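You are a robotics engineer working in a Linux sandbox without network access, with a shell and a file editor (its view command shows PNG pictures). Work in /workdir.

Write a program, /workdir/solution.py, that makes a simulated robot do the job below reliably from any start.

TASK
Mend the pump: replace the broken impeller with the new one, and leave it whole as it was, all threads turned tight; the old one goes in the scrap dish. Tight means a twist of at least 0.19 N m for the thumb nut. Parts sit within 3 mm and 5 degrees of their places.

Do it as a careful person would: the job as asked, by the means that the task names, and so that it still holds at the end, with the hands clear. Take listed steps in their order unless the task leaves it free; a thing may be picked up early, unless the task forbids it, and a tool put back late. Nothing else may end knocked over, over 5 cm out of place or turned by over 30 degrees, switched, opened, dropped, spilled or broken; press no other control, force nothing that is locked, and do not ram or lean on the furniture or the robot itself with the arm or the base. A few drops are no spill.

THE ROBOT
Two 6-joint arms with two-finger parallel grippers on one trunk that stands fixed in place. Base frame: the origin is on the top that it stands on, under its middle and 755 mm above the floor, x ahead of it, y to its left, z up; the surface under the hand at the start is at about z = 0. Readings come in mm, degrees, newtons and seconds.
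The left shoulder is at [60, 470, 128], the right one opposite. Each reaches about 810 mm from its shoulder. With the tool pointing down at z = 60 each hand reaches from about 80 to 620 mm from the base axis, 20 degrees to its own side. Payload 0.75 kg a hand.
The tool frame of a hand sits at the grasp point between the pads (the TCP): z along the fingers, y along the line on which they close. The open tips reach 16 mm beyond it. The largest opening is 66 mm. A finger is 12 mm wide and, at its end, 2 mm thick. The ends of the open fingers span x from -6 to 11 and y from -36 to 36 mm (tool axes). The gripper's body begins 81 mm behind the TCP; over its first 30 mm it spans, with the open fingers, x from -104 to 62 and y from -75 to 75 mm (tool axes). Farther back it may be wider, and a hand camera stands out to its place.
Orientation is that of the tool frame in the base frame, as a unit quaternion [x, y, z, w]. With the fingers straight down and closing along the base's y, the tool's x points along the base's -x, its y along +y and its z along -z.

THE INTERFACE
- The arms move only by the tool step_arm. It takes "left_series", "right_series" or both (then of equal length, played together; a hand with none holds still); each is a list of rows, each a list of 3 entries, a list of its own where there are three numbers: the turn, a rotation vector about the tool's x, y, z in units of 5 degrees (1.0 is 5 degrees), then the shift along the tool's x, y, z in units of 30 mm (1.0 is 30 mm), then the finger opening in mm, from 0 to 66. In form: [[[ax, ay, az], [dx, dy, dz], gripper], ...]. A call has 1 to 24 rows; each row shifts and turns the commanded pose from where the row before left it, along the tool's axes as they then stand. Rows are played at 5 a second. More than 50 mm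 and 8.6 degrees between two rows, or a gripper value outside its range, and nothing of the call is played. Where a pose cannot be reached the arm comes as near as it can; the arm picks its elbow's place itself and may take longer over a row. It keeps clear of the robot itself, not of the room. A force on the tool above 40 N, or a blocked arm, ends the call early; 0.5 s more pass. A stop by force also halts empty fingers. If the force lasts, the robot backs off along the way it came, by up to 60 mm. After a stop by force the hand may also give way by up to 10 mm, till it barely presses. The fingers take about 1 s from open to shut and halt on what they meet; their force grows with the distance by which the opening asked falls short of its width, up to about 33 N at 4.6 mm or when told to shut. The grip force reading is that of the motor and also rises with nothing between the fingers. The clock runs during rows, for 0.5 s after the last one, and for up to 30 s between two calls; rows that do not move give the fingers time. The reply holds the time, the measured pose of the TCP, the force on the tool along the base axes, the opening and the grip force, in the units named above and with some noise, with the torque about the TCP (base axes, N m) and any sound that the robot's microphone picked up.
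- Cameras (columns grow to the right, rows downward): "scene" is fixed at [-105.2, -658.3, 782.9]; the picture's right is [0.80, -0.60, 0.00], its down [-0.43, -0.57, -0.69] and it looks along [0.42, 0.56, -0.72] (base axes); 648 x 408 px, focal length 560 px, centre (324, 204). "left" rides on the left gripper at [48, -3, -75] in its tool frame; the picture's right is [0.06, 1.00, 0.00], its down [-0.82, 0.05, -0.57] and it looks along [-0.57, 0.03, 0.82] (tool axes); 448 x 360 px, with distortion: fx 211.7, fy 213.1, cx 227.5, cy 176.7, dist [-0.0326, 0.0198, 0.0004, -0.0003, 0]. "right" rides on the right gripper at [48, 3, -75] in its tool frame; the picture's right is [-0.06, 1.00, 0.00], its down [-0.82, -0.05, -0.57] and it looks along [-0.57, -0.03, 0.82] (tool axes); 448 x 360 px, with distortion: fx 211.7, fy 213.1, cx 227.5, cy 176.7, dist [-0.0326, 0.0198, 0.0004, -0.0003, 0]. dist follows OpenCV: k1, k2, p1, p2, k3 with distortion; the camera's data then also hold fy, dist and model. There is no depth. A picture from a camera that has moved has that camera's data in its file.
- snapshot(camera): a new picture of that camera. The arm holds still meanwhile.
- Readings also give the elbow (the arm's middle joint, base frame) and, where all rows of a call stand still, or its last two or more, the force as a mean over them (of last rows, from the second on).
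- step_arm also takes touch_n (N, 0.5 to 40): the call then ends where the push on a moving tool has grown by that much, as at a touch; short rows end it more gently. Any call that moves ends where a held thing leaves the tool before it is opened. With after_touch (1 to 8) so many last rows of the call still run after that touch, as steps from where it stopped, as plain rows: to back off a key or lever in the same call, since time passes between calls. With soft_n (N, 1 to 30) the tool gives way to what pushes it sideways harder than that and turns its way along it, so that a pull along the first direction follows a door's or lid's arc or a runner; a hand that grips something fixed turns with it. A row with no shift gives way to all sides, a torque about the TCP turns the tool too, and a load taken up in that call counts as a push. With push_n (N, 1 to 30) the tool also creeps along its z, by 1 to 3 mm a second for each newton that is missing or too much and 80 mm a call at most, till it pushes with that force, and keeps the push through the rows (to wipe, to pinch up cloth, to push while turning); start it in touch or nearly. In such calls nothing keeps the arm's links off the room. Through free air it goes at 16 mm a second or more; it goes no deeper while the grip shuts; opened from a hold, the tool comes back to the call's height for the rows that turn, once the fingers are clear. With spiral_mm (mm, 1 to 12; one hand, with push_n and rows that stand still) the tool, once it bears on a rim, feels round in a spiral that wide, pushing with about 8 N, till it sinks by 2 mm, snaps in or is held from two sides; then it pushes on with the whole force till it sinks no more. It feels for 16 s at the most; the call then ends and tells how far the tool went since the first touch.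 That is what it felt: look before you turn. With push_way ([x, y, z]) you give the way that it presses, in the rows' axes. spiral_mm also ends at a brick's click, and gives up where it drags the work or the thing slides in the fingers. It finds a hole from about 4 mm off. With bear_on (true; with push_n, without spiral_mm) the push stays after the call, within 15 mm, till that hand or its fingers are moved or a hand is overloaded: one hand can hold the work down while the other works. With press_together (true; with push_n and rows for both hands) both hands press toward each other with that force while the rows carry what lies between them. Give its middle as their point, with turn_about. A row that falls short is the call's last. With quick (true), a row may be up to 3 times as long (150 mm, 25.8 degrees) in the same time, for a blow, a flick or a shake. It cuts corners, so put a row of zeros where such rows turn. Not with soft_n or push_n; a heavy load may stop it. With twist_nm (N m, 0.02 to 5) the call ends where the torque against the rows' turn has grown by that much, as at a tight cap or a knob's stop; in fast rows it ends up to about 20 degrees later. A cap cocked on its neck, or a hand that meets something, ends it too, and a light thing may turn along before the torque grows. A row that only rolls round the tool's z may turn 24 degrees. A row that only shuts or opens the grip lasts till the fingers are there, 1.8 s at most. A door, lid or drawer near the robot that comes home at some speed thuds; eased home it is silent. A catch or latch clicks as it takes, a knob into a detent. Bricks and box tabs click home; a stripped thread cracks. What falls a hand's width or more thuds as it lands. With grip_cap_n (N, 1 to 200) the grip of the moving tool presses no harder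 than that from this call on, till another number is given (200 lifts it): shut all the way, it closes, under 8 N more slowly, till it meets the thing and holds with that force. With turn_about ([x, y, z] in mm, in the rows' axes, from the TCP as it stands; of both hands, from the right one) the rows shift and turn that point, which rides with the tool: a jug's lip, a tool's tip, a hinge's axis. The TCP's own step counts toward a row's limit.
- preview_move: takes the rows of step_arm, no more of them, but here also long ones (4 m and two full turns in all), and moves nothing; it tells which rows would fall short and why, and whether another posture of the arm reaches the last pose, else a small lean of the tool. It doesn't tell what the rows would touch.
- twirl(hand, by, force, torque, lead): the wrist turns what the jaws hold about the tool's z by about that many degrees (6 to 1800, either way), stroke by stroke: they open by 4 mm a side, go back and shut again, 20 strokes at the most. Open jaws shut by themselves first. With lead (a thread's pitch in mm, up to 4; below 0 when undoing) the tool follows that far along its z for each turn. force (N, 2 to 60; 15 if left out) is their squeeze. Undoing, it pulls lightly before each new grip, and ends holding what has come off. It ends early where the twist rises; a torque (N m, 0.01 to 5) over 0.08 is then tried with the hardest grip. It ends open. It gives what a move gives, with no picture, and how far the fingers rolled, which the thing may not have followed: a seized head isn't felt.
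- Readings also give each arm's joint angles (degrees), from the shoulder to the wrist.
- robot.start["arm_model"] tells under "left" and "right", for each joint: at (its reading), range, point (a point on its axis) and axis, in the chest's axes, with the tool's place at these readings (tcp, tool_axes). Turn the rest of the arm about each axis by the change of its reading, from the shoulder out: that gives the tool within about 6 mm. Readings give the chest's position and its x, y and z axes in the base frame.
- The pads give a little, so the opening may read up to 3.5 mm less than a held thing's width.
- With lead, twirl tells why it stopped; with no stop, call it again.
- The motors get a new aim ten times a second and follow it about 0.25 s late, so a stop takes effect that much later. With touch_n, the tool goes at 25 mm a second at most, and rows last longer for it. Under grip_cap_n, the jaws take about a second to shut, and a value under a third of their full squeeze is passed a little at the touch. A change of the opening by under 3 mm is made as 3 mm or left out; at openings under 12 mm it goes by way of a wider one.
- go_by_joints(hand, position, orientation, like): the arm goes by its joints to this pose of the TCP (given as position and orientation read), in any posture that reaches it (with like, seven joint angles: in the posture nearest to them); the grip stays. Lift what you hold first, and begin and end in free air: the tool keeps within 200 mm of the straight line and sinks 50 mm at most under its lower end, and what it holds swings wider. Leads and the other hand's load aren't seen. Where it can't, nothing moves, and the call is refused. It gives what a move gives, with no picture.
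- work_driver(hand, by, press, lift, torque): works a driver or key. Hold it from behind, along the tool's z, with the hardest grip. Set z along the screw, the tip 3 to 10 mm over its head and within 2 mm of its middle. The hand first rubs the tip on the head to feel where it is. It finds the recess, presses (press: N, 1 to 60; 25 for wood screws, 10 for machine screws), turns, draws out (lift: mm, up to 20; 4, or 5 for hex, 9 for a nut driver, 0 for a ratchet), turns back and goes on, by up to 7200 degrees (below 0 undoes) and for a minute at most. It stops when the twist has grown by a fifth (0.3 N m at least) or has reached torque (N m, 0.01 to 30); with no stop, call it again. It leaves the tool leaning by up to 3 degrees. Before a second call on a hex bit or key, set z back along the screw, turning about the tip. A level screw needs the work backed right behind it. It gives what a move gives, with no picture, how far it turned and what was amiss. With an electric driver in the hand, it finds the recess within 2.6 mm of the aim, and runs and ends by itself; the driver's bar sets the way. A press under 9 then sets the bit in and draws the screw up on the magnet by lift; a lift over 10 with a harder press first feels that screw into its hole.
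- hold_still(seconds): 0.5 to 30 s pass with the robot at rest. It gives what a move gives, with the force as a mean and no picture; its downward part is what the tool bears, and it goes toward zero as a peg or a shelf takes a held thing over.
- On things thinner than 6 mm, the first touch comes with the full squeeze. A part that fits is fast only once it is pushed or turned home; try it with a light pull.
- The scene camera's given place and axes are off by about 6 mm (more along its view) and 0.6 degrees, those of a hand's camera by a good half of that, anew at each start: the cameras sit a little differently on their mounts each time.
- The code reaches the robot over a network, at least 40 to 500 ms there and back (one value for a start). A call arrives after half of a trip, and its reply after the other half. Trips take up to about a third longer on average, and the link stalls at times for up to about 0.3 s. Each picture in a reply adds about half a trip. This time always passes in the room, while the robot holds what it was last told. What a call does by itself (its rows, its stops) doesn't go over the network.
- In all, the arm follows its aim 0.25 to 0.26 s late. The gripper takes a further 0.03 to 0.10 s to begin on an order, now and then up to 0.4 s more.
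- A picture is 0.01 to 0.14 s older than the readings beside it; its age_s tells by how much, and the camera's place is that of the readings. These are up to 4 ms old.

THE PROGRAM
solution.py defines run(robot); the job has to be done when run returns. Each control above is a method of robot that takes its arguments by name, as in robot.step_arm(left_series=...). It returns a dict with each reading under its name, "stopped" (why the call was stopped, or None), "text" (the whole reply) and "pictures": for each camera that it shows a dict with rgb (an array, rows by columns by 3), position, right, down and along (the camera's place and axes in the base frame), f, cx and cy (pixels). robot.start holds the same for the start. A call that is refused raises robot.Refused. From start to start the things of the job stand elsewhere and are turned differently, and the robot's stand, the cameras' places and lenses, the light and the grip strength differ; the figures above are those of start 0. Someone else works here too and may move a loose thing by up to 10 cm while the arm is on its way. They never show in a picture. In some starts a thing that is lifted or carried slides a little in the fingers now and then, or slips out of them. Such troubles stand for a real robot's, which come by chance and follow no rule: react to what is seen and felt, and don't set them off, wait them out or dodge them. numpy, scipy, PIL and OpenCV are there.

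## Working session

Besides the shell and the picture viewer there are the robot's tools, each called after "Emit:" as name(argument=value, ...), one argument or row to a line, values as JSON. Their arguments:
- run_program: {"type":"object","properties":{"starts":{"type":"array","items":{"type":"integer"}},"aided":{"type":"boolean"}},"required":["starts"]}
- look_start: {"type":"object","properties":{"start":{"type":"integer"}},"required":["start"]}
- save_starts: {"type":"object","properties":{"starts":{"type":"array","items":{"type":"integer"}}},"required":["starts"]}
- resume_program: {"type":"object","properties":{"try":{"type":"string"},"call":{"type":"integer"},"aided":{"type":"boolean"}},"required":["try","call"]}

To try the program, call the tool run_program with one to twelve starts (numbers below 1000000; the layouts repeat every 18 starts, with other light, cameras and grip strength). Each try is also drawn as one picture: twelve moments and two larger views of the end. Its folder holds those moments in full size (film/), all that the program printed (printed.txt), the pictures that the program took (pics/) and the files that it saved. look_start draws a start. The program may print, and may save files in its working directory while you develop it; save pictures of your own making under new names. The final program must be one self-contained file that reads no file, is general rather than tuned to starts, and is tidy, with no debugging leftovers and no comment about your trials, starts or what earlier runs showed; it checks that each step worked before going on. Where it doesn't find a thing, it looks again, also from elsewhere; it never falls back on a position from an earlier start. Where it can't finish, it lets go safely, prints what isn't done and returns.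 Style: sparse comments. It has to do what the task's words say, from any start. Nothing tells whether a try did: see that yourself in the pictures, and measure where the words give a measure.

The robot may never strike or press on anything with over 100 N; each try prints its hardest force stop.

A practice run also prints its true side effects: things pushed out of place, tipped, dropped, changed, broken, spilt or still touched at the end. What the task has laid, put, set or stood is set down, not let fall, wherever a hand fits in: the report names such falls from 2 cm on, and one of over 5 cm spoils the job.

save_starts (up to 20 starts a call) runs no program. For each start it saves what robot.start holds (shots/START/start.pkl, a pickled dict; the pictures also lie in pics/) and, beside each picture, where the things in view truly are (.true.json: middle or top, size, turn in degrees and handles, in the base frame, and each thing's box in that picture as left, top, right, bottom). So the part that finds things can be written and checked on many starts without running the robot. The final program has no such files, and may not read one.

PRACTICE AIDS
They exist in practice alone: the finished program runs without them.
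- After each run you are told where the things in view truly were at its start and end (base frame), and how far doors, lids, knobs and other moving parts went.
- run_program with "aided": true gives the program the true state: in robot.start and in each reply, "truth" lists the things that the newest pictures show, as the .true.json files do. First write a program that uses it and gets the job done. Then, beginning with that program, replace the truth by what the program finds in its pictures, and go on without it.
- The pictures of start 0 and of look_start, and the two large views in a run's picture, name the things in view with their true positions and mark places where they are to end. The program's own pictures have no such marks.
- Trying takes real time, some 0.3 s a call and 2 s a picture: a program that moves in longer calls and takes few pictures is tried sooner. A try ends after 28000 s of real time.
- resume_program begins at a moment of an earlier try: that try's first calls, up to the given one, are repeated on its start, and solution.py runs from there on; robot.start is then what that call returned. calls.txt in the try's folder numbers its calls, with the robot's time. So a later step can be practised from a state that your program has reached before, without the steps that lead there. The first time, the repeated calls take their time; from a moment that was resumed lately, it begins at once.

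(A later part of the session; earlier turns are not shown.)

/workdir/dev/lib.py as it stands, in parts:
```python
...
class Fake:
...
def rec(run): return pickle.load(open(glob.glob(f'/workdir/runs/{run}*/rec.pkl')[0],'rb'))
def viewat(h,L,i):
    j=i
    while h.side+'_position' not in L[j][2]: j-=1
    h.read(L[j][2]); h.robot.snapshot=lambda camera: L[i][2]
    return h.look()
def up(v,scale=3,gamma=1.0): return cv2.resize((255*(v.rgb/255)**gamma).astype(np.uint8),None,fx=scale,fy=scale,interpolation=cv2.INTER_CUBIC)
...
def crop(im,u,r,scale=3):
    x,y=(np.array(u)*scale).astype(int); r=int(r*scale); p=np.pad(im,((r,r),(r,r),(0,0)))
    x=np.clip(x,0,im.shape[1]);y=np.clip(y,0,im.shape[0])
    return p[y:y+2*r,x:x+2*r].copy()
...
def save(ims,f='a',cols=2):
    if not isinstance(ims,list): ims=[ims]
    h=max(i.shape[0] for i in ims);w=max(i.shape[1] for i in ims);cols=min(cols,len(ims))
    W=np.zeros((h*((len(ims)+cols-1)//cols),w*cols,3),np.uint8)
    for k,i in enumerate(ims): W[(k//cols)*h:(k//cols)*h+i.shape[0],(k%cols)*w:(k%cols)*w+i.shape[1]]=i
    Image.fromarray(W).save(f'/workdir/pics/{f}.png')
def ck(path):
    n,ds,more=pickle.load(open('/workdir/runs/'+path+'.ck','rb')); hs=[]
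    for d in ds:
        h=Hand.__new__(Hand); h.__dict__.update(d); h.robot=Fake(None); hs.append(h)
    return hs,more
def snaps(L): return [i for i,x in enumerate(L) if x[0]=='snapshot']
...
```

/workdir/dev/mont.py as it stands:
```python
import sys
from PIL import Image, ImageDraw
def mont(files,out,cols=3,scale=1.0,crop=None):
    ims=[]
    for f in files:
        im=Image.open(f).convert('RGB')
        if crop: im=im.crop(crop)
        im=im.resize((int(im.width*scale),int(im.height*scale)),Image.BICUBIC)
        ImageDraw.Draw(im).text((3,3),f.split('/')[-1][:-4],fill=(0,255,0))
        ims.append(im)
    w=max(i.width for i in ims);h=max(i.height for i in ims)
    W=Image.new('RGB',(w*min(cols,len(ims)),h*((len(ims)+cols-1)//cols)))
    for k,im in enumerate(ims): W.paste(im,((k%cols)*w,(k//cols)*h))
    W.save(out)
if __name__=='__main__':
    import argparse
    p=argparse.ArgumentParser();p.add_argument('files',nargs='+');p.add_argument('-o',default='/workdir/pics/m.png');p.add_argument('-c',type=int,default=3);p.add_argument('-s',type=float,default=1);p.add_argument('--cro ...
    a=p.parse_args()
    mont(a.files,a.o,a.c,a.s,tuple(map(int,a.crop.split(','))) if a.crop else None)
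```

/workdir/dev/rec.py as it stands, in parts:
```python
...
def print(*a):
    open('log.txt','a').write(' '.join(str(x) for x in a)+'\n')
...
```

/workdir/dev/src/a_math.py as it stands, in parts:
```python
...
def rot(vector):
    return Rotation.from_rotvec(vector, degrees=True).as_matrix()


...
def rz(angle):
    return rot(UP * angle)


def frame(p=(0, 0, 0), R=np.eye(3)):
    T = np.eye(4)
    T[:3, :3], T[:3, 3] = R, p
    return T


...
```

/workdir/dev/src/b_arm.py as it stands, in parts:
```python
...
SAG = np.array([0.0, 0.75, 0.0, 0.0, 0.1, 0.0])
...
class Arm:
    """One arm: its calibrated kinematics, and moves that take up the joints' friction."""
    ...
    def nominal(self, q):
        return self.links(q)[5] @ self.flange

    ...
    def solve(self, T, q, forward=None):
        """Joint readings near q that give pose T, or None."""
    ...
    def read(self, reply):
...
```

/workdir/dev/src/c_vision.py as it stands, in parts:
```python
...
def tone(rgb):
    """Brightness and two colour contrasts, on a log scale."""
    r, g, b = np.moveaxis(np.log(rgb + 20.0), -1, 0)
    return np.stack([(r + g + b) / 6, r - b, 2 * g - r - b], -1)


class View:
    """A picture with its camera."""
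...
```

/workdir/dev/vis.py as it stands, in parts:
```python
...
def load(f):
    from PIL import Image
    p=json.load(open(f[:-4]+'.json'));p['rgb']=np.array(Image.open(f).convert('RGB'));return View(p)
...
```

Emit:
run_program(
  starts=[7],
  aided=true,
)

```text
start 7: the program ran to its end; ended at 45 s after 26 calls; force stops 0; side effects: none; picture: runs/013_start7/film.png
truly, at the start (base frame, mm): drain pump motor middle [360.0, -110.0, 52.0], turned -94.0 degrees; new impeller middle [291.0, 144.0, 16.0], turned -151.0 degrees; pump housing middle [358.0, -110.0, 90.0], turned -94.0 degrees; thumb nut middle [412.0, -114.0, 104.0], turned -94.0 degrees; thumb nut middle [342.0, -61.0, 104.0], turned -94.0 degrees; thumb nut middle [335.0, -155.0, 104.0], turned -94.0 degrees; pump scrap top [249.0, -330.0, 4.0], turned -99.0 degrees; scrap dish middle [249.0, -330.0, 15.0], turned -99.0 degrees; large fountain tier middle [60.0, -140.0, 16.0], turned -81.0 degrees; drain pump leaflet middle [595.0, -100.0, 133.0], turned -90.0 degrees
truly, at the end (base frame, mm): drain pump motor middle [360.0, -110.0, 52.0], turned -94.0 degrees; new impeller middle [291.0, 144.0, 16.0], turned -151.0 degrees; pump housing middle [358.0, -110.0, 90.0], turned -94.0 degrees; thumb nut middle [412.0, -114.0, 104.0], turned -94.0 degrees; thumb nut middle [342.0, -61.0, 104.0], turned -94.0 degrees; thumb nut middle [335.0, -155.0, 104.0], turned -94.0 degrees; pump scrap top [249.0, -330.0, 4.0], turned -99.0 degrees; pump spares tray middle [325.0, 150.0, 8.0], turned -90.0 degrees; scrap dish middle [249.0, -330.0, 15.0], turned -99.0 degrees; juice jug middle [635.0, 260.0, 65.0], turned 0.0 degrees; drain pump leaflet middle [595.0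, -100.0, 133.0], turned -90.0 degrees; large fountain tier middle [60.0, -140.0, 16.0], turned -81.0 degrees
```

```bash
cd /workdir; cat runs/013_start7/log.txt | cut -c1-260 ; cd runs/013_start7/pics; python3 /workdir/dev/mont.py $(ls *left.png | tail -8) -c 4 -s 1
```

```text
mount 0.9897959183673469 [-0.04  0.27 -9.79 -0.33 -0.1   0.  ]
CHECKPOINT l call 7
[ 0.16 -0.3  -0.94] None
[-0.43  0.83 -0.34] [ 0.16 -0.3  -0.94] [62.66 21.39 68.21 -0.01 70.45 -0.05]
[ 0.26 -0.51 -0.82] None
[-0.38  0.73 -0.57] [ 0.26 -0.51 -0.82] [62.66 17.14 85.06 -0.   42.85 -0.05]
[ 0.38 -0.73 -0.57] None
[-0.26  0.51 -0.82] [ 0.38 -0.73 -0.57] [ 62.66  12.97 105.35  -0.     6.73  -0.05]
[ 0.38 -0.73 -0.57] None
[-0.26  0.51 -0.82] [ 0.38 -0.73 -0.57] [62.66 19.7  99.35 -0.    6.   -0.05]
..........
```

View /workdir/pics/m.png

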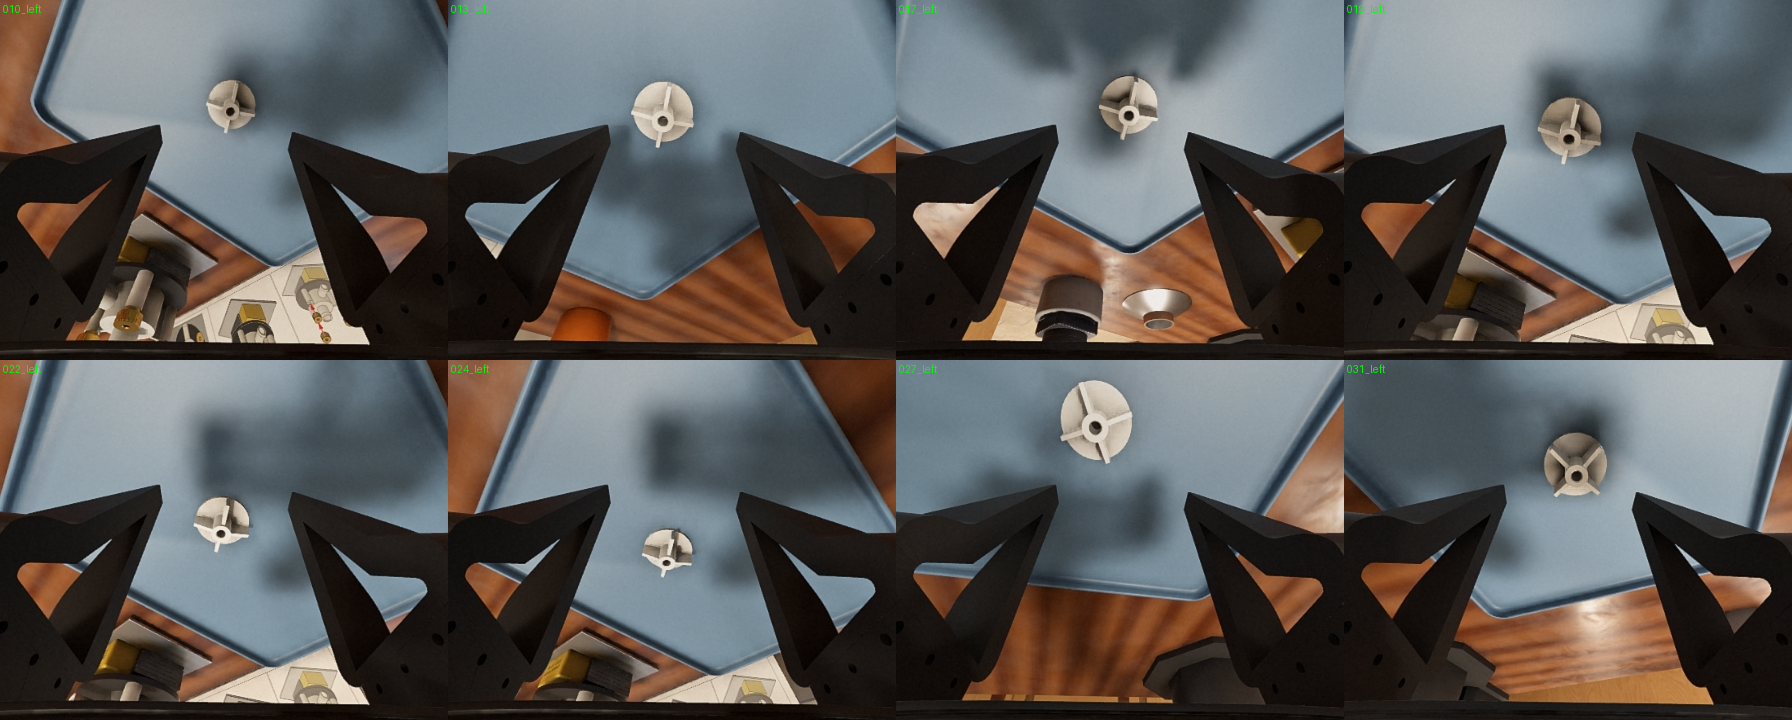

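```bash
cd /workdir/dev; cat > t16.py <<'E'
from lib import *
for s in range(18):
    st=pickle.load(open(f'../shots/{s}/start.pkl','rb')); o=[]
    for side in ('right','left'):
        v=View(st['pictures'][side]); t=tone(ndimage.gaussian_filter(v.rgb,(1,1,0)))
        top=t[:120]; ch=np.hypot(top[...,1],top[...,2]); m=(top[...,1]>.5)&(np.abs(top[...,2])<.35)
        an=np.degrees(np.arctan2(top[...,2],top[...,1]))[m]
        w=(t[...,0]>2.6)&(np.hypot(t[...,1],t[...,2])<.45)
        o+=[np.median(top[m],0),np.percentile(an,[2,98]).round(0),'white',np.median(t[w],0)]
    print(s,*o)
L=rec('013'); (h,),m=ck('013_start7/l'); vs=[viewat(h,L,i) for i in snaps(L)[-8:]]
ims=[crop(up(v,7,.9),u,48,7) for v,u in zip([vs[k] for k in (4,5,6,7)],[(222,162),(219,190),(200,62),(232,106)])]
save(ims)
E
python3 t16.py
```

```text
0 [ 2.41  0.78 -0.08] [-15.  -0.] white [2.67 0.25 0.02] [ 2.4   0.67 -0.07] [-16.  12.] white [ 2.65 -0.12  0.02]
1 [ 2.27  0.86 -0.11] [-16.  -0.] white [2.62 0.26 0.02] [ 2.28  0.85 -0.13] [-18.   4.] white [ 2.64  0.27 -0.  ]
2 [ 2.42  0.81 -0.08] [-17.   5.] white [2.67 0.12 0.01] [ 2.37  0.78 -0.12] [-19.   6.] white [ 2.66 -0.15 -0.02]
3 [ 2.34  0.73 -0.06] [-29.   3.] white [2.65 0.08 0.01] [ 2.37  0.69 -0.08] [-18.  14.] white [ 2.67 -0.2   0.04]
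4 [ 2.39  0.9  -0.11] [-32.   3.] white [ 2.7   0.25 -0.02] [ 2.23  0.77 -0.09] [-16.   9.] white [2.65 0.11 0.02]
5 [ 2.33  0.75 -0.11] [-19.  -0.] white [2.68 0.19 0.03] [ 2.37  0.73 -0.13] [-20.  -2.] white [2.74 0.2  0.03]
6 [ 2.42  0.73 -0.09] [-18.   1.] white [2.7  0.12 0.02] [ 2.24  0.77 -0.09] [-17.  10.] white [ 2.6  -0.22  0.03]
7 [ 2.35  0.82 -0.06] [-23.   3.] white [2.68 0.16 0.05] [ 2.28  0.76 -0.07] [-14.  13.] white [2.64 0.22 0.02]
8 [ 2.42  0.66 -0.11] [-20.  -1.] white [2.7  0.15 0.01] [ 2.23  0.72 -0.12] [-20.   6.] white [ 2.64  0.04 -0.02]
9 [ 2.38  0.86 -0.08] [-14.   1.] white [2.67 0.25 0.02] [ 2.28  0.8  -0.12] [-17.   7.] white [2.64 0.3  0.01]
10 [ 2.46  0.82 -0.07] [-14.   5.] white [2.65 0.25 0.01] [ 2.35  0.72 -0.08] [-14.  13.] white [ 2.62 -0.16  0.03]
11 [ 2.37  0.72 -0.11] [-20.   2.] white [ 2.69  0.1  -0.  ] [ 2.27  0.82 -0.14] [-20.   5.] white [ 2.63 -0.14 -0.03]
12 [ 2.4   0.82 -0.09] [-19.   2.] white [ 2.67  0.15 -0.  ] [ 2.36  0.85 -0.11] [-19.   5.] white [ 2.67 -0.21  0.03]
13 [ 2.41  0.8  -0.04] [-13.   5.] white [ 2.66  0.14 -0.02] [ 2.29  0.78 -0.11] [-18.   8.] white [ 2.61 -0.19  0.01]
14 [ 2.3   0.73 -0.13] [-20.  -1.] white [2.67 0.16 0.01] [ 2.27  0.72 -0.12] [-19.   9.] white [2.64 0.19 0.01]
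15 [ 2.37  0.76 -0.09] [-17.   2.] white [2.67 0.2  0.01] [ 2.32  0.75 -0.11] [-18.   1.] white [ 2.61 -0.25  0.02]
16 [ 2.31  0.8  -0.14] [-19.  -2.] white [ 2.7   0.13 -0.01] [ 2.33  0.82 -0.18] [-23.  16.] white [ 2.73  0.15 -0.04]
17 [ 2.36  0.75 -0.06] [-15.   3.] white [ 2.65  0.12 -0.03] [ 2.2   0.7  -0.08] [-16.  11.] white [ 2.64  0.07 -0.01]
```

View /workdir/pics/a.png

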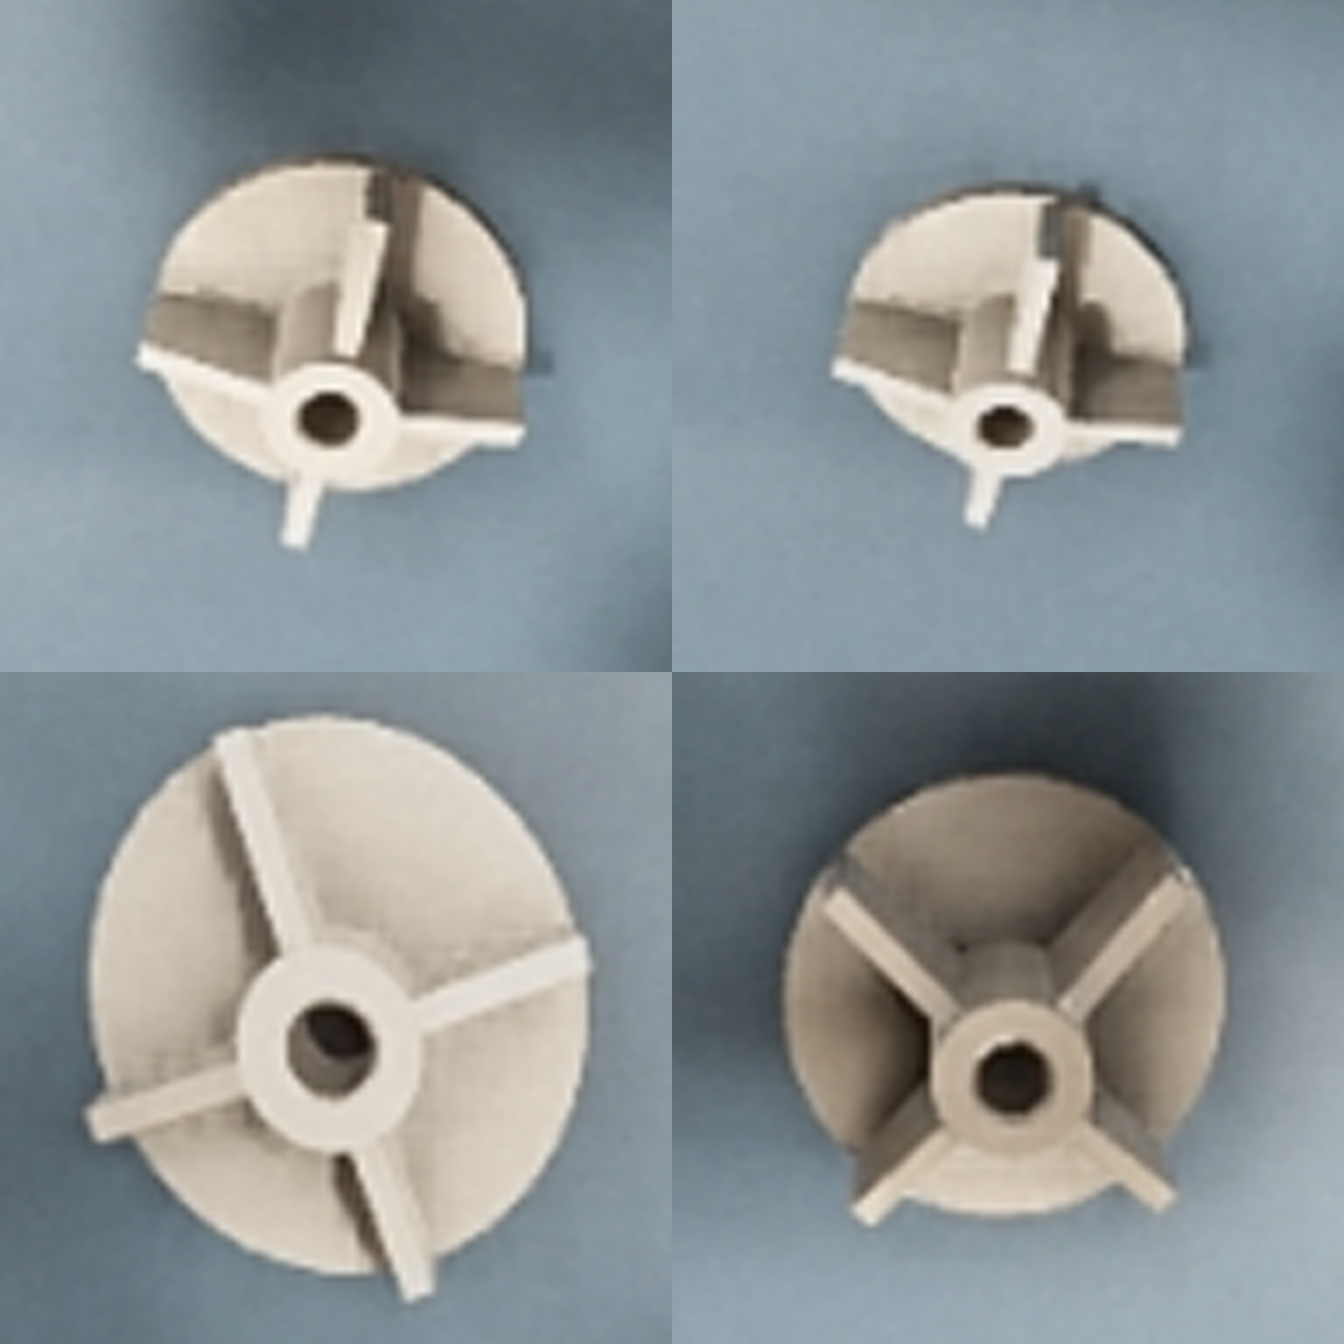

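```bash
cd /workdir/dev; cat > t13.py <<'E'
from lib import *
def trace(L,first,last,side='right'):
    a=Arm(Fake(L[0][2]),side); C=a.nominal(a.q); out=[]
    for i,(name,kw,r) in enumerate(L):
        if name=='go_by_joints' and kw['hand']==side: C=frame(kw['position'],Rotation.from_quat(kw['orientation']).as_matrix()); a.read(r)
        if name!='step_arm' or side+'_series' not in kw: continue
        q0=a.q; p0=a.position
        for t,s,g in kw[side+'_series']: C=C@frame(np.array(s)*30,rot(np.array(t)*5))
        a.read(r); qc=a.solve(C,a.q,a.nominal)
        if r['stopped']: C=a.nominal(a.q)
        if qc is None: continue
        out.append((i,len(kw[side+'_series']),q0,qc,a.q))
        if first<=i<=last: print(i,len(kw[side+'_series']),'set',np.clip(qc-q0,-9,9),'moved',np.clip(a.q-q0,-9,9),'lag',qc-a.q,rz(-a.q[0])@(a.position-p0))
    return out
if __name__=='__main__':
    B=rec('006')[:28]+rec('010')[1:]
    trace(B+rec('012')[1:],264,272); trace(B+rec('011')[1:],264,272)
    o=trace(B,0,0)
    for j in range(5):
        d=np.array([(x[3][j]-x[2][j],x[4][j]-x[2][j]) for x in o if x[1]==2 and np.abs(x[4]-x[2]).max()<3]); d=d[np.argsort(d[:,0])]
        print(j,' '.join(f'{a:.2f}:{b:.2f}' for a,b in d if abs(a+SAG[j])>.1))
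E
python3 t13.py
```

```text
264 21 set [-6.39 -3.14 -0.83 -0.3   0.8   9.  ] moved [-6.34 -1.22  0.55 -0.43  0.59  9.  ] lag [-0.05 -1.92 -1.38  0.13  0.21 -0.28] [  0.   -52.22   7.1 ]
265 10 set [ 0.29  2.25  5.56  0.56 -8.11 -0.89] moved [ 0.04  1.99  5.84  0.33 -7.76 -0.39] lag [ 0.25  0.26 -0.28  0.22 -0.35 -0.5 ] [ -0.31   1.21 -46.2 ]
266 2 set [ 0.24 -1.98 -0.99 -0.03 -0.66 -0.3 ] moved [ 0.08 -0.04  0.07  0.03 -0.61  0.04] lag [ 0.16 -1.94 -1.06 -0.06 -0.05 -0.35] [ 1.8   0.71 -0.2 ]
267 2 set [ 0.04 -2.31 -1.05 -0.03  0.28 -0.36] moved [-0.02 -0.38  0.15  0.04 -0.18 -0.02] lag [ 0.06 -1.93 -1.2  -0.07  0.45 -0.33] [ 0.14 -0.01  2.3 ]
268 2 set [ 0.04 -0.8  -1.25 -0.28  0.41 -0.41] moved [-0.12 -0.05  0.   -0.1  -0.01 -0.09] lag [ 0.16 -0.74 -1.25 -0.18  0.42 -0.32] [ 0.09 -1.28  0.4 ]
269 2 set [ 0.28 -0.8  -1.39  0.26  0.49  0.04] moved [ 0.02  0.01 -0.06 -0.06  0.12  0.51] lag [ 0.26 -0.81 -1.33  0.31  0.37 -0.46] [-0.14  0.01  0.2 ]
270 2 set [ 0.33 -0.8  -1.54  0.32  0.45 -0.53] moved [ 0.21 -0.03 -0.2   0.01  0.21  0.22] lag [ 0.13 -0.77 -1.34  0.31  0.24 -0.75] [0.21 1.69 1.2 ]
271 2 set [-0.16 -0.8  -1.43 -0.27 -0.24 -0.7 ] moved [-0.2  -0.01 -0.06 -0.24 -0.55 -0.16] lag [ 0.03 -0.79 -1.37 -0.03  0.32 -0.54] [ 2.24 -2.42  0.2 ]
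272 1 set [ 0.03 -0.79 -1.37 -0.03  0.32 -0.54] moved [ 0.01  0.05 -0.05 -0.01 -0.16  0.01] lag [ 0.02 -0.84 -1.32 -0.01  0.48 -0.56] [ 0.78  0.04 -0.2 ]
264 21 set [-6.39 -3.14 -0.83 -0.3   0.8   9.  ] moved [-6.46 -1.2   0.32 -0.28  0.8   9.  ] lag [ 0.07 -1.94 -1.15 -0.02  0.   -0.05] [  0.38 -52.66   8.2 ]
265 10 set [ 0.46  2.24  5.79  0.41 -8.32 -0.65] moved [ 0.09  1.91  6.18  0.43 -7.95 -0.29] lag [ 0.37  0.33 -0.39 -0.02 -0.37 -0.37] [ -1.13   1.95 -47.2 ]
266 2 set [ 0.27 -1.94 -1.07 -0.33 -0.73 -0.24] moved [ 0.03 -0.08  0.08 -0.07 -0.82  0.02] lag [ 0.24 -1.86 -1.15 -0.25  0.09 -0.26] [ 2.48 -0.02 -0.  ]
267 2 set [ 0.3  -2.24 -1.1  -0.29  0.35  0.05] moved [-0.01 -0.13 -0.16 -0.02  0.12  0.01] lag [ 0.32 -2.11 -0.94 -0.27  0.22  0.04] [ 0.42 -0.16  1.8 ]
268 2 set [ 0.36 -2.06 -1.16 -0.33  0.39  0.05] moved [ 0.01 -0.13  0.14 -0.01 -0.17  0.  ] lag [ 0.36 -1.94 -1.3  -0.32  0.57  0.04] [-0.   0.   0.3]
269 2 set [ 0.41 -0.8  -1.36 -0.39  0.55  0.04] moved [ 0.17  0.04 -0.12 -0.39  0.18  0.27] lag [ 0.24 -0.84 -1.24  0.01  0.36 -0.23] [-0.14  0.01  0.2 ]
270 2 set [ 0.04 -0.8  -1.47  0.31  0.47 -0.34] moved [ 0.03 -0.01 -0.05 -0.08  0.14 -0.06] lag [ 0.   -0.79 -1.42  0.39  0.32 -0.29] [-0.28  0.01  0.3 ]
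271 2 set [-0.15 -0.8  -1.61  0.42  0.38 -0.38] moved [-0.24 -0.06 -0.04  0.29 -0.25  0.02] lag [ 0.09 -0.74 -1.57  0.13  0.62 -0.41] [ 1.17 -0.96  0.7 ]
0 -0.26:-0.07 -0.21:-0.24 -0.20:-0.05 -0.20:0.01 -0.20:-0.20 -0.20:-0.15 -0.19:-0.18 -0.18:-0.10 -0.16:-0.17 -0.16:-0.12 0.12:0.10 0.13:-0.00 0.22:0.07 0.23:0.08 0.23:0.02 0.23:0.07 0.24:0.04 0.24:0.03 0.25:0.21 0.25:0.03 0.25:-0.01 0.27:0.01 0.27:0.05 0.28:0.12 0.29:0.12 0.30:0.12 0.31:0.07 0.33:0.11 0.34:0.19 0.40:0.13
1 -2.71:-0.36 -2.67:-0.05 -2.57:-0.43 -2.53:0.00 -2.44:-0.48 -2.40:0.08 -2.37:-0.15 -2.30:-0.16 -2.23:0.04 -2.15:-0.06 -2.13:-0.05 -2.08:-0.07 -1.86:-0.02 -1.82:0.03 -1.81:-0.12 -1.80:0.08 -1.75:0.01 -1.08:0.01 0.40:0.27 0.55:0.44 0.67:-0.07 0.70:0.24 0.72:0.34 0.75:0.03 0.79:0.11 0.86:0.44
2 -1.36:-0.71 -1.02:-0.07 -1.00:-0.04 -0.97:-0.39 -0.96:-0.08 -0.92:0.16 -0.87:-0.13 -0.87:-0.16 -0.87:-0.41 -0.87:-0.35 -0.84:-0.08 -0.83:-0.08 -0.82:-0.00 -0.81:-0.06 -0.79:-0.03 -0.79:-0.14 -0.79:-0.03 -0.76:-0.40 -0.75:0.05 -0.75:-0.08 -0.74:-0.10 -0.73:-0.11 -0.73:-0.40 -0.73:-0.18 -0.68:-0.09 -0.64:-0.37 -0.64:0.06 -0.63:-0.07 -0.63:-0.05 -0.60:0.09 -0.60:-0.05 -0.60:-0.19 -0.58:0.03 -0.58:-0.13 -0.53:0.13 -0.52:-0.17 0.20:0.22 0.62:0.90 0.71:0.85 0.84:0.68
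3 -0.59:-0.46 -0.53:-0.42 -0.46:-0.15 -0.45:-0.26 -0.40:-0.27 -0.36:-0.23 -0.32:-0.31 -0.31:-0.37 -0.27:-0.08 -0.27:-0.44 -0.26:-0.36 -0.26:-0.02 -0.23:-0.23 -0.20:0.04 0.23:0.01 0.24:0.00 0.28:0.08 0.29:0.20 0.29:0.30 0.29:0.05 0.29:-0.00 0.29:0.00 0.31:0.36 0.31:0.22 0.32:0.33 0.33:0.01 0.35:-0.00 0.39:0.21 0.39:0.48 0.42:0.13 0.44:0.44 0.47:0.12 0.54:0.44
4 -1.07:-0.90 -0.95:-0.69 -0.88:-0.55 -0.77:-0.47 -0.72:-0.41 -0.68:-0.39 -0.60:-0.01 -0.58:-0.28 -0.58:-0.48 -0.25:-0.06 -0.21:-0.25 -0.21:-0.14 -0.21:-0.15 -0.21:-0.08 -0.21:-0.09 -0.21:0.12 -0.21:-0.11 0.10:0.01 0.12:0.03 0.12:0.07 0.15:0.06 0.16:0.06 0.18:0.24 0.19:-0.18 0.21:0.43 0.28:0.08 0.29:0.07 0.29:0.02 0.29:-0.03 0.30:-0.02 0.31:0.09 0.31:0.05 0.31:0.12 0.34:0.02 0.34:0.28 0.42:0.25 0.44:0.55 0.46:-0.05 0.47:-0.02 0.51:0.27 0.53:0.23 0.54:0.37 0.56:0.63 1.01:0.76
```

```bash
cd /workdir/dev; ls; ls ../; wc -l src/*.py; cat src/a_math.py src/b_arm.py
```

```text
ba.py
base.py
common.py
exp1.py
exp2.py
exp3.py
exp4.py
exp5.py
exp6.py
exp7.py
exp8.py
geo.py
kin.py
lib.py
mk.sh
mont.py
rec.py
src
t1.py
t10.py
t11.py
t12.py
t13.py
t14.pkl
t14.py
t15.py
t16.py
t2.py
t3.pkl
t3.py
t4.py
t5.pkl
t5.py
t6.py
t7.py
t8.py
t9.py
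vis.py
__pycache__
dev
pics
runs
shots
solution.py
start0
   72 src/a_math.py
  175 src/b_arm.py
  218 src/c_vision.py
   21 src/d_parts.py
   76 src/e_hand.py
  562 total
import cv2
import numpy as np
from scipy import ndimage
from scipy.optimize import least_squares
from scipy.spatial.transform import Rotation

UP = np.array([0.0, 0.0, 1.0])
DOWN = np.diag([-1.0, 1.0, -1.0])


def rot(vector):
    return Rotation.from_rotvec(vector, degrees=True).as_matrix()


def rotvec(R):
    return Rotation.from_matrix(R).as_rotvec(degrees=True)


def rz(angle):
    return rot(UP * angle)


def frame(p=(0, 0, 0), R=np.eye(3)):
    T = np.eye(4)
    T[:3, :3], T[:3, 3] = R, p
    return T


def inv(T):
    return frame(-T[:3, :3].T @ T[:3, 3], T[:3, :3].T)


def apply(T, points):
    return np.asarray(points, float) @ T[:3, :3].T + T[:3, 3]


def shifted(T, by):
    return frame(T[:3, 3] + by, T[:3, :3])


def nudge(x):
    return frame(x[:3], rot(x[3:]))


def gap(A, B):
    """Shift (mm) and turn (degrees), along the outer axes, that lead from pose B to pose A."""
    return np.r_[A[:3, 3] - B[:3, 3], rotvec(A[:3, :3] @ B[:3, :3].T)]


def bearing(v):
    return np.degrees(np.arctan2(v[1], v[0]))


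def polar(radius, angle):
    return rz(angle)[:, 0] * radius


def wrap(angle, period=360.0):
    return (angle + period / 2) % period - period / 2


def unit(v):
    return v / (np.linalg.norm(v, axis=-1, keepdims=True) + 1e-9)


def tilt(T):
    return np.degrees(np.arccos(np.clip(T[2, 2], -1, 1)))


def hand_pose(p, heading):
    """Fingers straight down; the camera looks toward the heading."""
    return frame(p, rz(heading) @ DOWN)
JOINTS = [0, 1, 3, 4, 5, 6]
SLACK = np.array([0.2, 1.15, 0.6, 0.25, 0.35, 0.3])
SAG = np.array([0.0, 0.75, 0.0, 0.0, 0.1, 0.0])


class Trouble(Exception):
    pass


class Arm:
    """One arm: its calibrated kinematics, and moves that take up the joints' friction."""

    def __init__(self, robot, side):
        self.robot, self.side = robot, side
        model = robot.start["arm_model"][side]
        self.zero = np.array(model["at"])[JOINTS]
        self.range = np.array(model["range"])[JOINTS]
        chest = frame(robot.start["chest position"], np.array(robot.start["chest axes"]).T)
        self.points = apply(chest, np.array(model["point"])[JOINTS])
        self.axes = unit(np.array(model["axis"])[JOINTS] @ chest[:3, :3].T)
        self.flange = chest @ frame(model["tcp"], rot(rotvec(np.array(model["tool_axes"]).T)))
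        self.twists = np.zeros((6, 4, 4))
        for W, axis, point in zip(self.twists, self.axes, self.points):
            W[:3, :3], W[:3, 3] = np.cross(np.eye(3), axis), np.cross(point, axis)
        self.shoulder = self.points[1]
        self.errors = np.zeros(11)
        self.lead = SAG.copy()
        self.read(robot.start)
        self.opening = self.width

    def links(self, q):
        a = np.radians(q - self.zero)[:, None, None]
        steps = np.eye(4) + np.sin(a) * self.twists + (1 - np.cos(a)) * self.twists @ self.twists
        for k in range(1, 6):
            steps[k] = steps[k - 1] @ steps[k]
        return steps

    def nominal(self, q):
        return self.links(q)[5] @ self.flange

    def jacobian(self, q):
        links = self.links(q)
        axes = np.einsum("kij,kj->ki", links[:, :3, :3], self.axes)
        points = np.einsum("kij,kj->ki", links[:, :3, :3], self.points) + links[:, :3, 3]
        tcp = (links[5] @ self.flange)[:3, 3]
        return np.vstack([np.radians(np.cross(axes, tcp - points)).T, axes.T])

    def actual(self, q, errors=None):
        """The tool's true pose at joint readings q: joint offsets, base shift and droop."""
        e = self.errors if errors is None else errors
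        offsets = e[:6].copy()
        offsets[1:3] += e[9:11] * (self.jacobian(q)[2, 1:3] / 6.0)
        return shifted(self.nominal(q + offsets), e[6:9])

    def solve(self, T, q, forward=None):
        """Joint readings near q that give pose T, or None."""
        forward, q = forward or self.actual, q.copy()
        for _ in range(40):
            miss = gap(T, forward(q))
            if np.abs(miss).max() < 0.005:
                return q
            J = self.jacobian(q)
            step = np.linalg.solve(J.T @ J + 1e-4 * np.eye(6), J.T @ miss)
            q += step * min(1.0, 20.0 / np.abs(step).max())
        return None

    def joints_for(self, T):
        side = 1 if self.side == "right" else -1
        swing = bearing(T[:2, 3] - self.shoulder[:2])
        roll = wrap(swing - bearing(-T[:2, 0]))
        q = self.solve(T, np.array([side * swing, 20.0, 75.0, 0.0, 85.0, side * roll]))
        if q is None:
            return None
        q[5] = wrap(q[5])
        inside = np.all(q > self.range[:, 0] + 2) and np.all(q < self.range[:, 1] - 2)
        return q if inside and q[2] > 17 else None

    def read(self, reply):
        value = lambda name: np.array(reply[f"{self.side}_{name}"], float)
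        pose = frame(value("position"), Rotation.from_quat(value("orientation")).as_matrix())
        rough = value("joint angles")[JOINTS]
        exact = self.solve(pose, rough, self.nominal)
        self.q = rough if exact is None else exact
        self.force, self.torque = value("contact_force"), value("ft_torque")
        self.width, self.squeeze = float(value("grip_width")), float(value("gripper_force"))
        self.reply = reply

    @property
    def pose(self):
        return self.actual(self.q)

    @property
    def position(self):
        return self.pose[:3, 3]

    @property
    def heading(self):
        return bearing(-self.pose[:2, 0])

    def play(self, aims, **options):
        """Plays joint aims as rows; returns why the call stopped, if it did."""
        aim, rows = self.q + self.lead, []
        for goal in aims:
            step = gap(self.nominal(goal - SAG), self.nominal(aim - SAG))
            n = int(max(np.linalg.norm(step[:3]) / 45, np.linalg.norm(step[3:]) / 8.2)) + 1
            poses = [self.nominal(q - SAG) for q in np.linspace(aim, goal, n + 1)]
            for before, after in zip(poses, poses[1:]):
                step = gap(inv(before) @ after, np.eye(4))
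                rows.append([(step[3:] / 5).round(6).tolist(), (step[:3] / 30).round(6).tolist(), float(self.opening)])
            aim = goal
        return self.send(rows, aim, **options)

    def send(self, rows, aim, **options):
        for first in range(0, len(rows), 24):
            self.read(self.robot.step_arm(**{f"{self.side}_series": rows[first:first + 24]}, **options))
            if self.reply["stopped"]:
                self.lead = SAG.copy()
                return self.reply["stopped"]
        self.lead = aim - self.q
        return None

    def path(self, T, pace, turn):
        """Joint angles along the straight line to pose T."""
        goal, start = self.joints_for(T), self.position
        if goal is None:
            raise Trouble("a place is out of reach")
        swing = np.abs(goal - self.q)[3:].max()
        n = int(np.ceil(max(np.linalg.norm(T[:3, 3] - start) / pace, swing / turn, 1)))
        steps = []
        for k in range(1, n + 1):
            q = self.q + (goal - self.q) * k / n
            exact = self.solve(frame(start + (T[:3, 3] - start) * k / n, self.actual(q)[:3, :3]), q)
            steps.append(q if exact is None else exact)
        return steps

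    def move(self, T, pace=25.0, turn=7.0, rest=0, **options):
        steps = self.path(T, pace, turn)
        way, aims = np.zeros(6), []
        for before, q in zip([self.q] + steps, steps):
            way = np.clip(way + (q - before) / 0.15, -1, 1)
            aims.append(q + way * SLACK)
        return self.play(aims + aims[-1:] * rest, **options)

    def grip(self, opening, **options):
        self.opening = opening
        return self.play([self.q + self.lead], **options)

    def settle(self, T, within=0.7, height=1.5, tries=6):
        """Nudges the joints that stick short of pose T, the stiff shoulder only where it must."""
        scale, extra = np.array([within, within, height, 0.8, 0.8, 1.5]), np.zeros(6)
        for _ in range(tries):
            miss = gap(T, self.pose) / scale
            if max(np.hypot(*miss[:2]), *np.abs(miss[2:])) < 1:
                break
            cost = np.diag([2.0, 0.5 if np.abs(miss[2:5]).max() > 1 else 30.0, 1.0, 0.7, 0.7, 0.5])
            step = np.linalg.lstsq(np.vstack([self.jacobian(self.q) / scale[:, None], cost]), np.r_[miss, np.zeros(6)])[0]
            way, before = np.sign(step) * (np.abs(step) > 0.2 * SLACK.clip(0, 0.4)), self.q
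            extra *= extra * way > 0
            self.play([self.q + way * (np.abs(step) + 0.75 * SLACK) + extra] * 2)
            extra += 0.25 * way * SLACK * (way * (self.q - before) < 0.4 * np.abs(step))
        return gap(T, self.pose)

    def roll(self, angle, step=23.5, **options):
        """Turns the last joint alone, to this reading."""
        aim = self.q + self.lead
        n = int(abs(angle - aim[5]) / step) + 1
        rows = [[[0, 0, float(angle - aim[5]) / n / 5], [0, 0, 0], float(self.opening)]] * n
        return self.send(rows, np.r_[aim[:5], angle], **options)

    def reset(self):
        """Commands the pose as it is read, so that the command is known again."""
        q, T = self.q, self.nominal(self.q)
        self.read(self.robot.go_by_joints(hand=self.side, position=T[:3, 3].tolist(),
                                          orientation=Rotation.from_matrix(T[:3, :3]).as_quat().tolist()))
        self.lead = q + SAG - self.q
```

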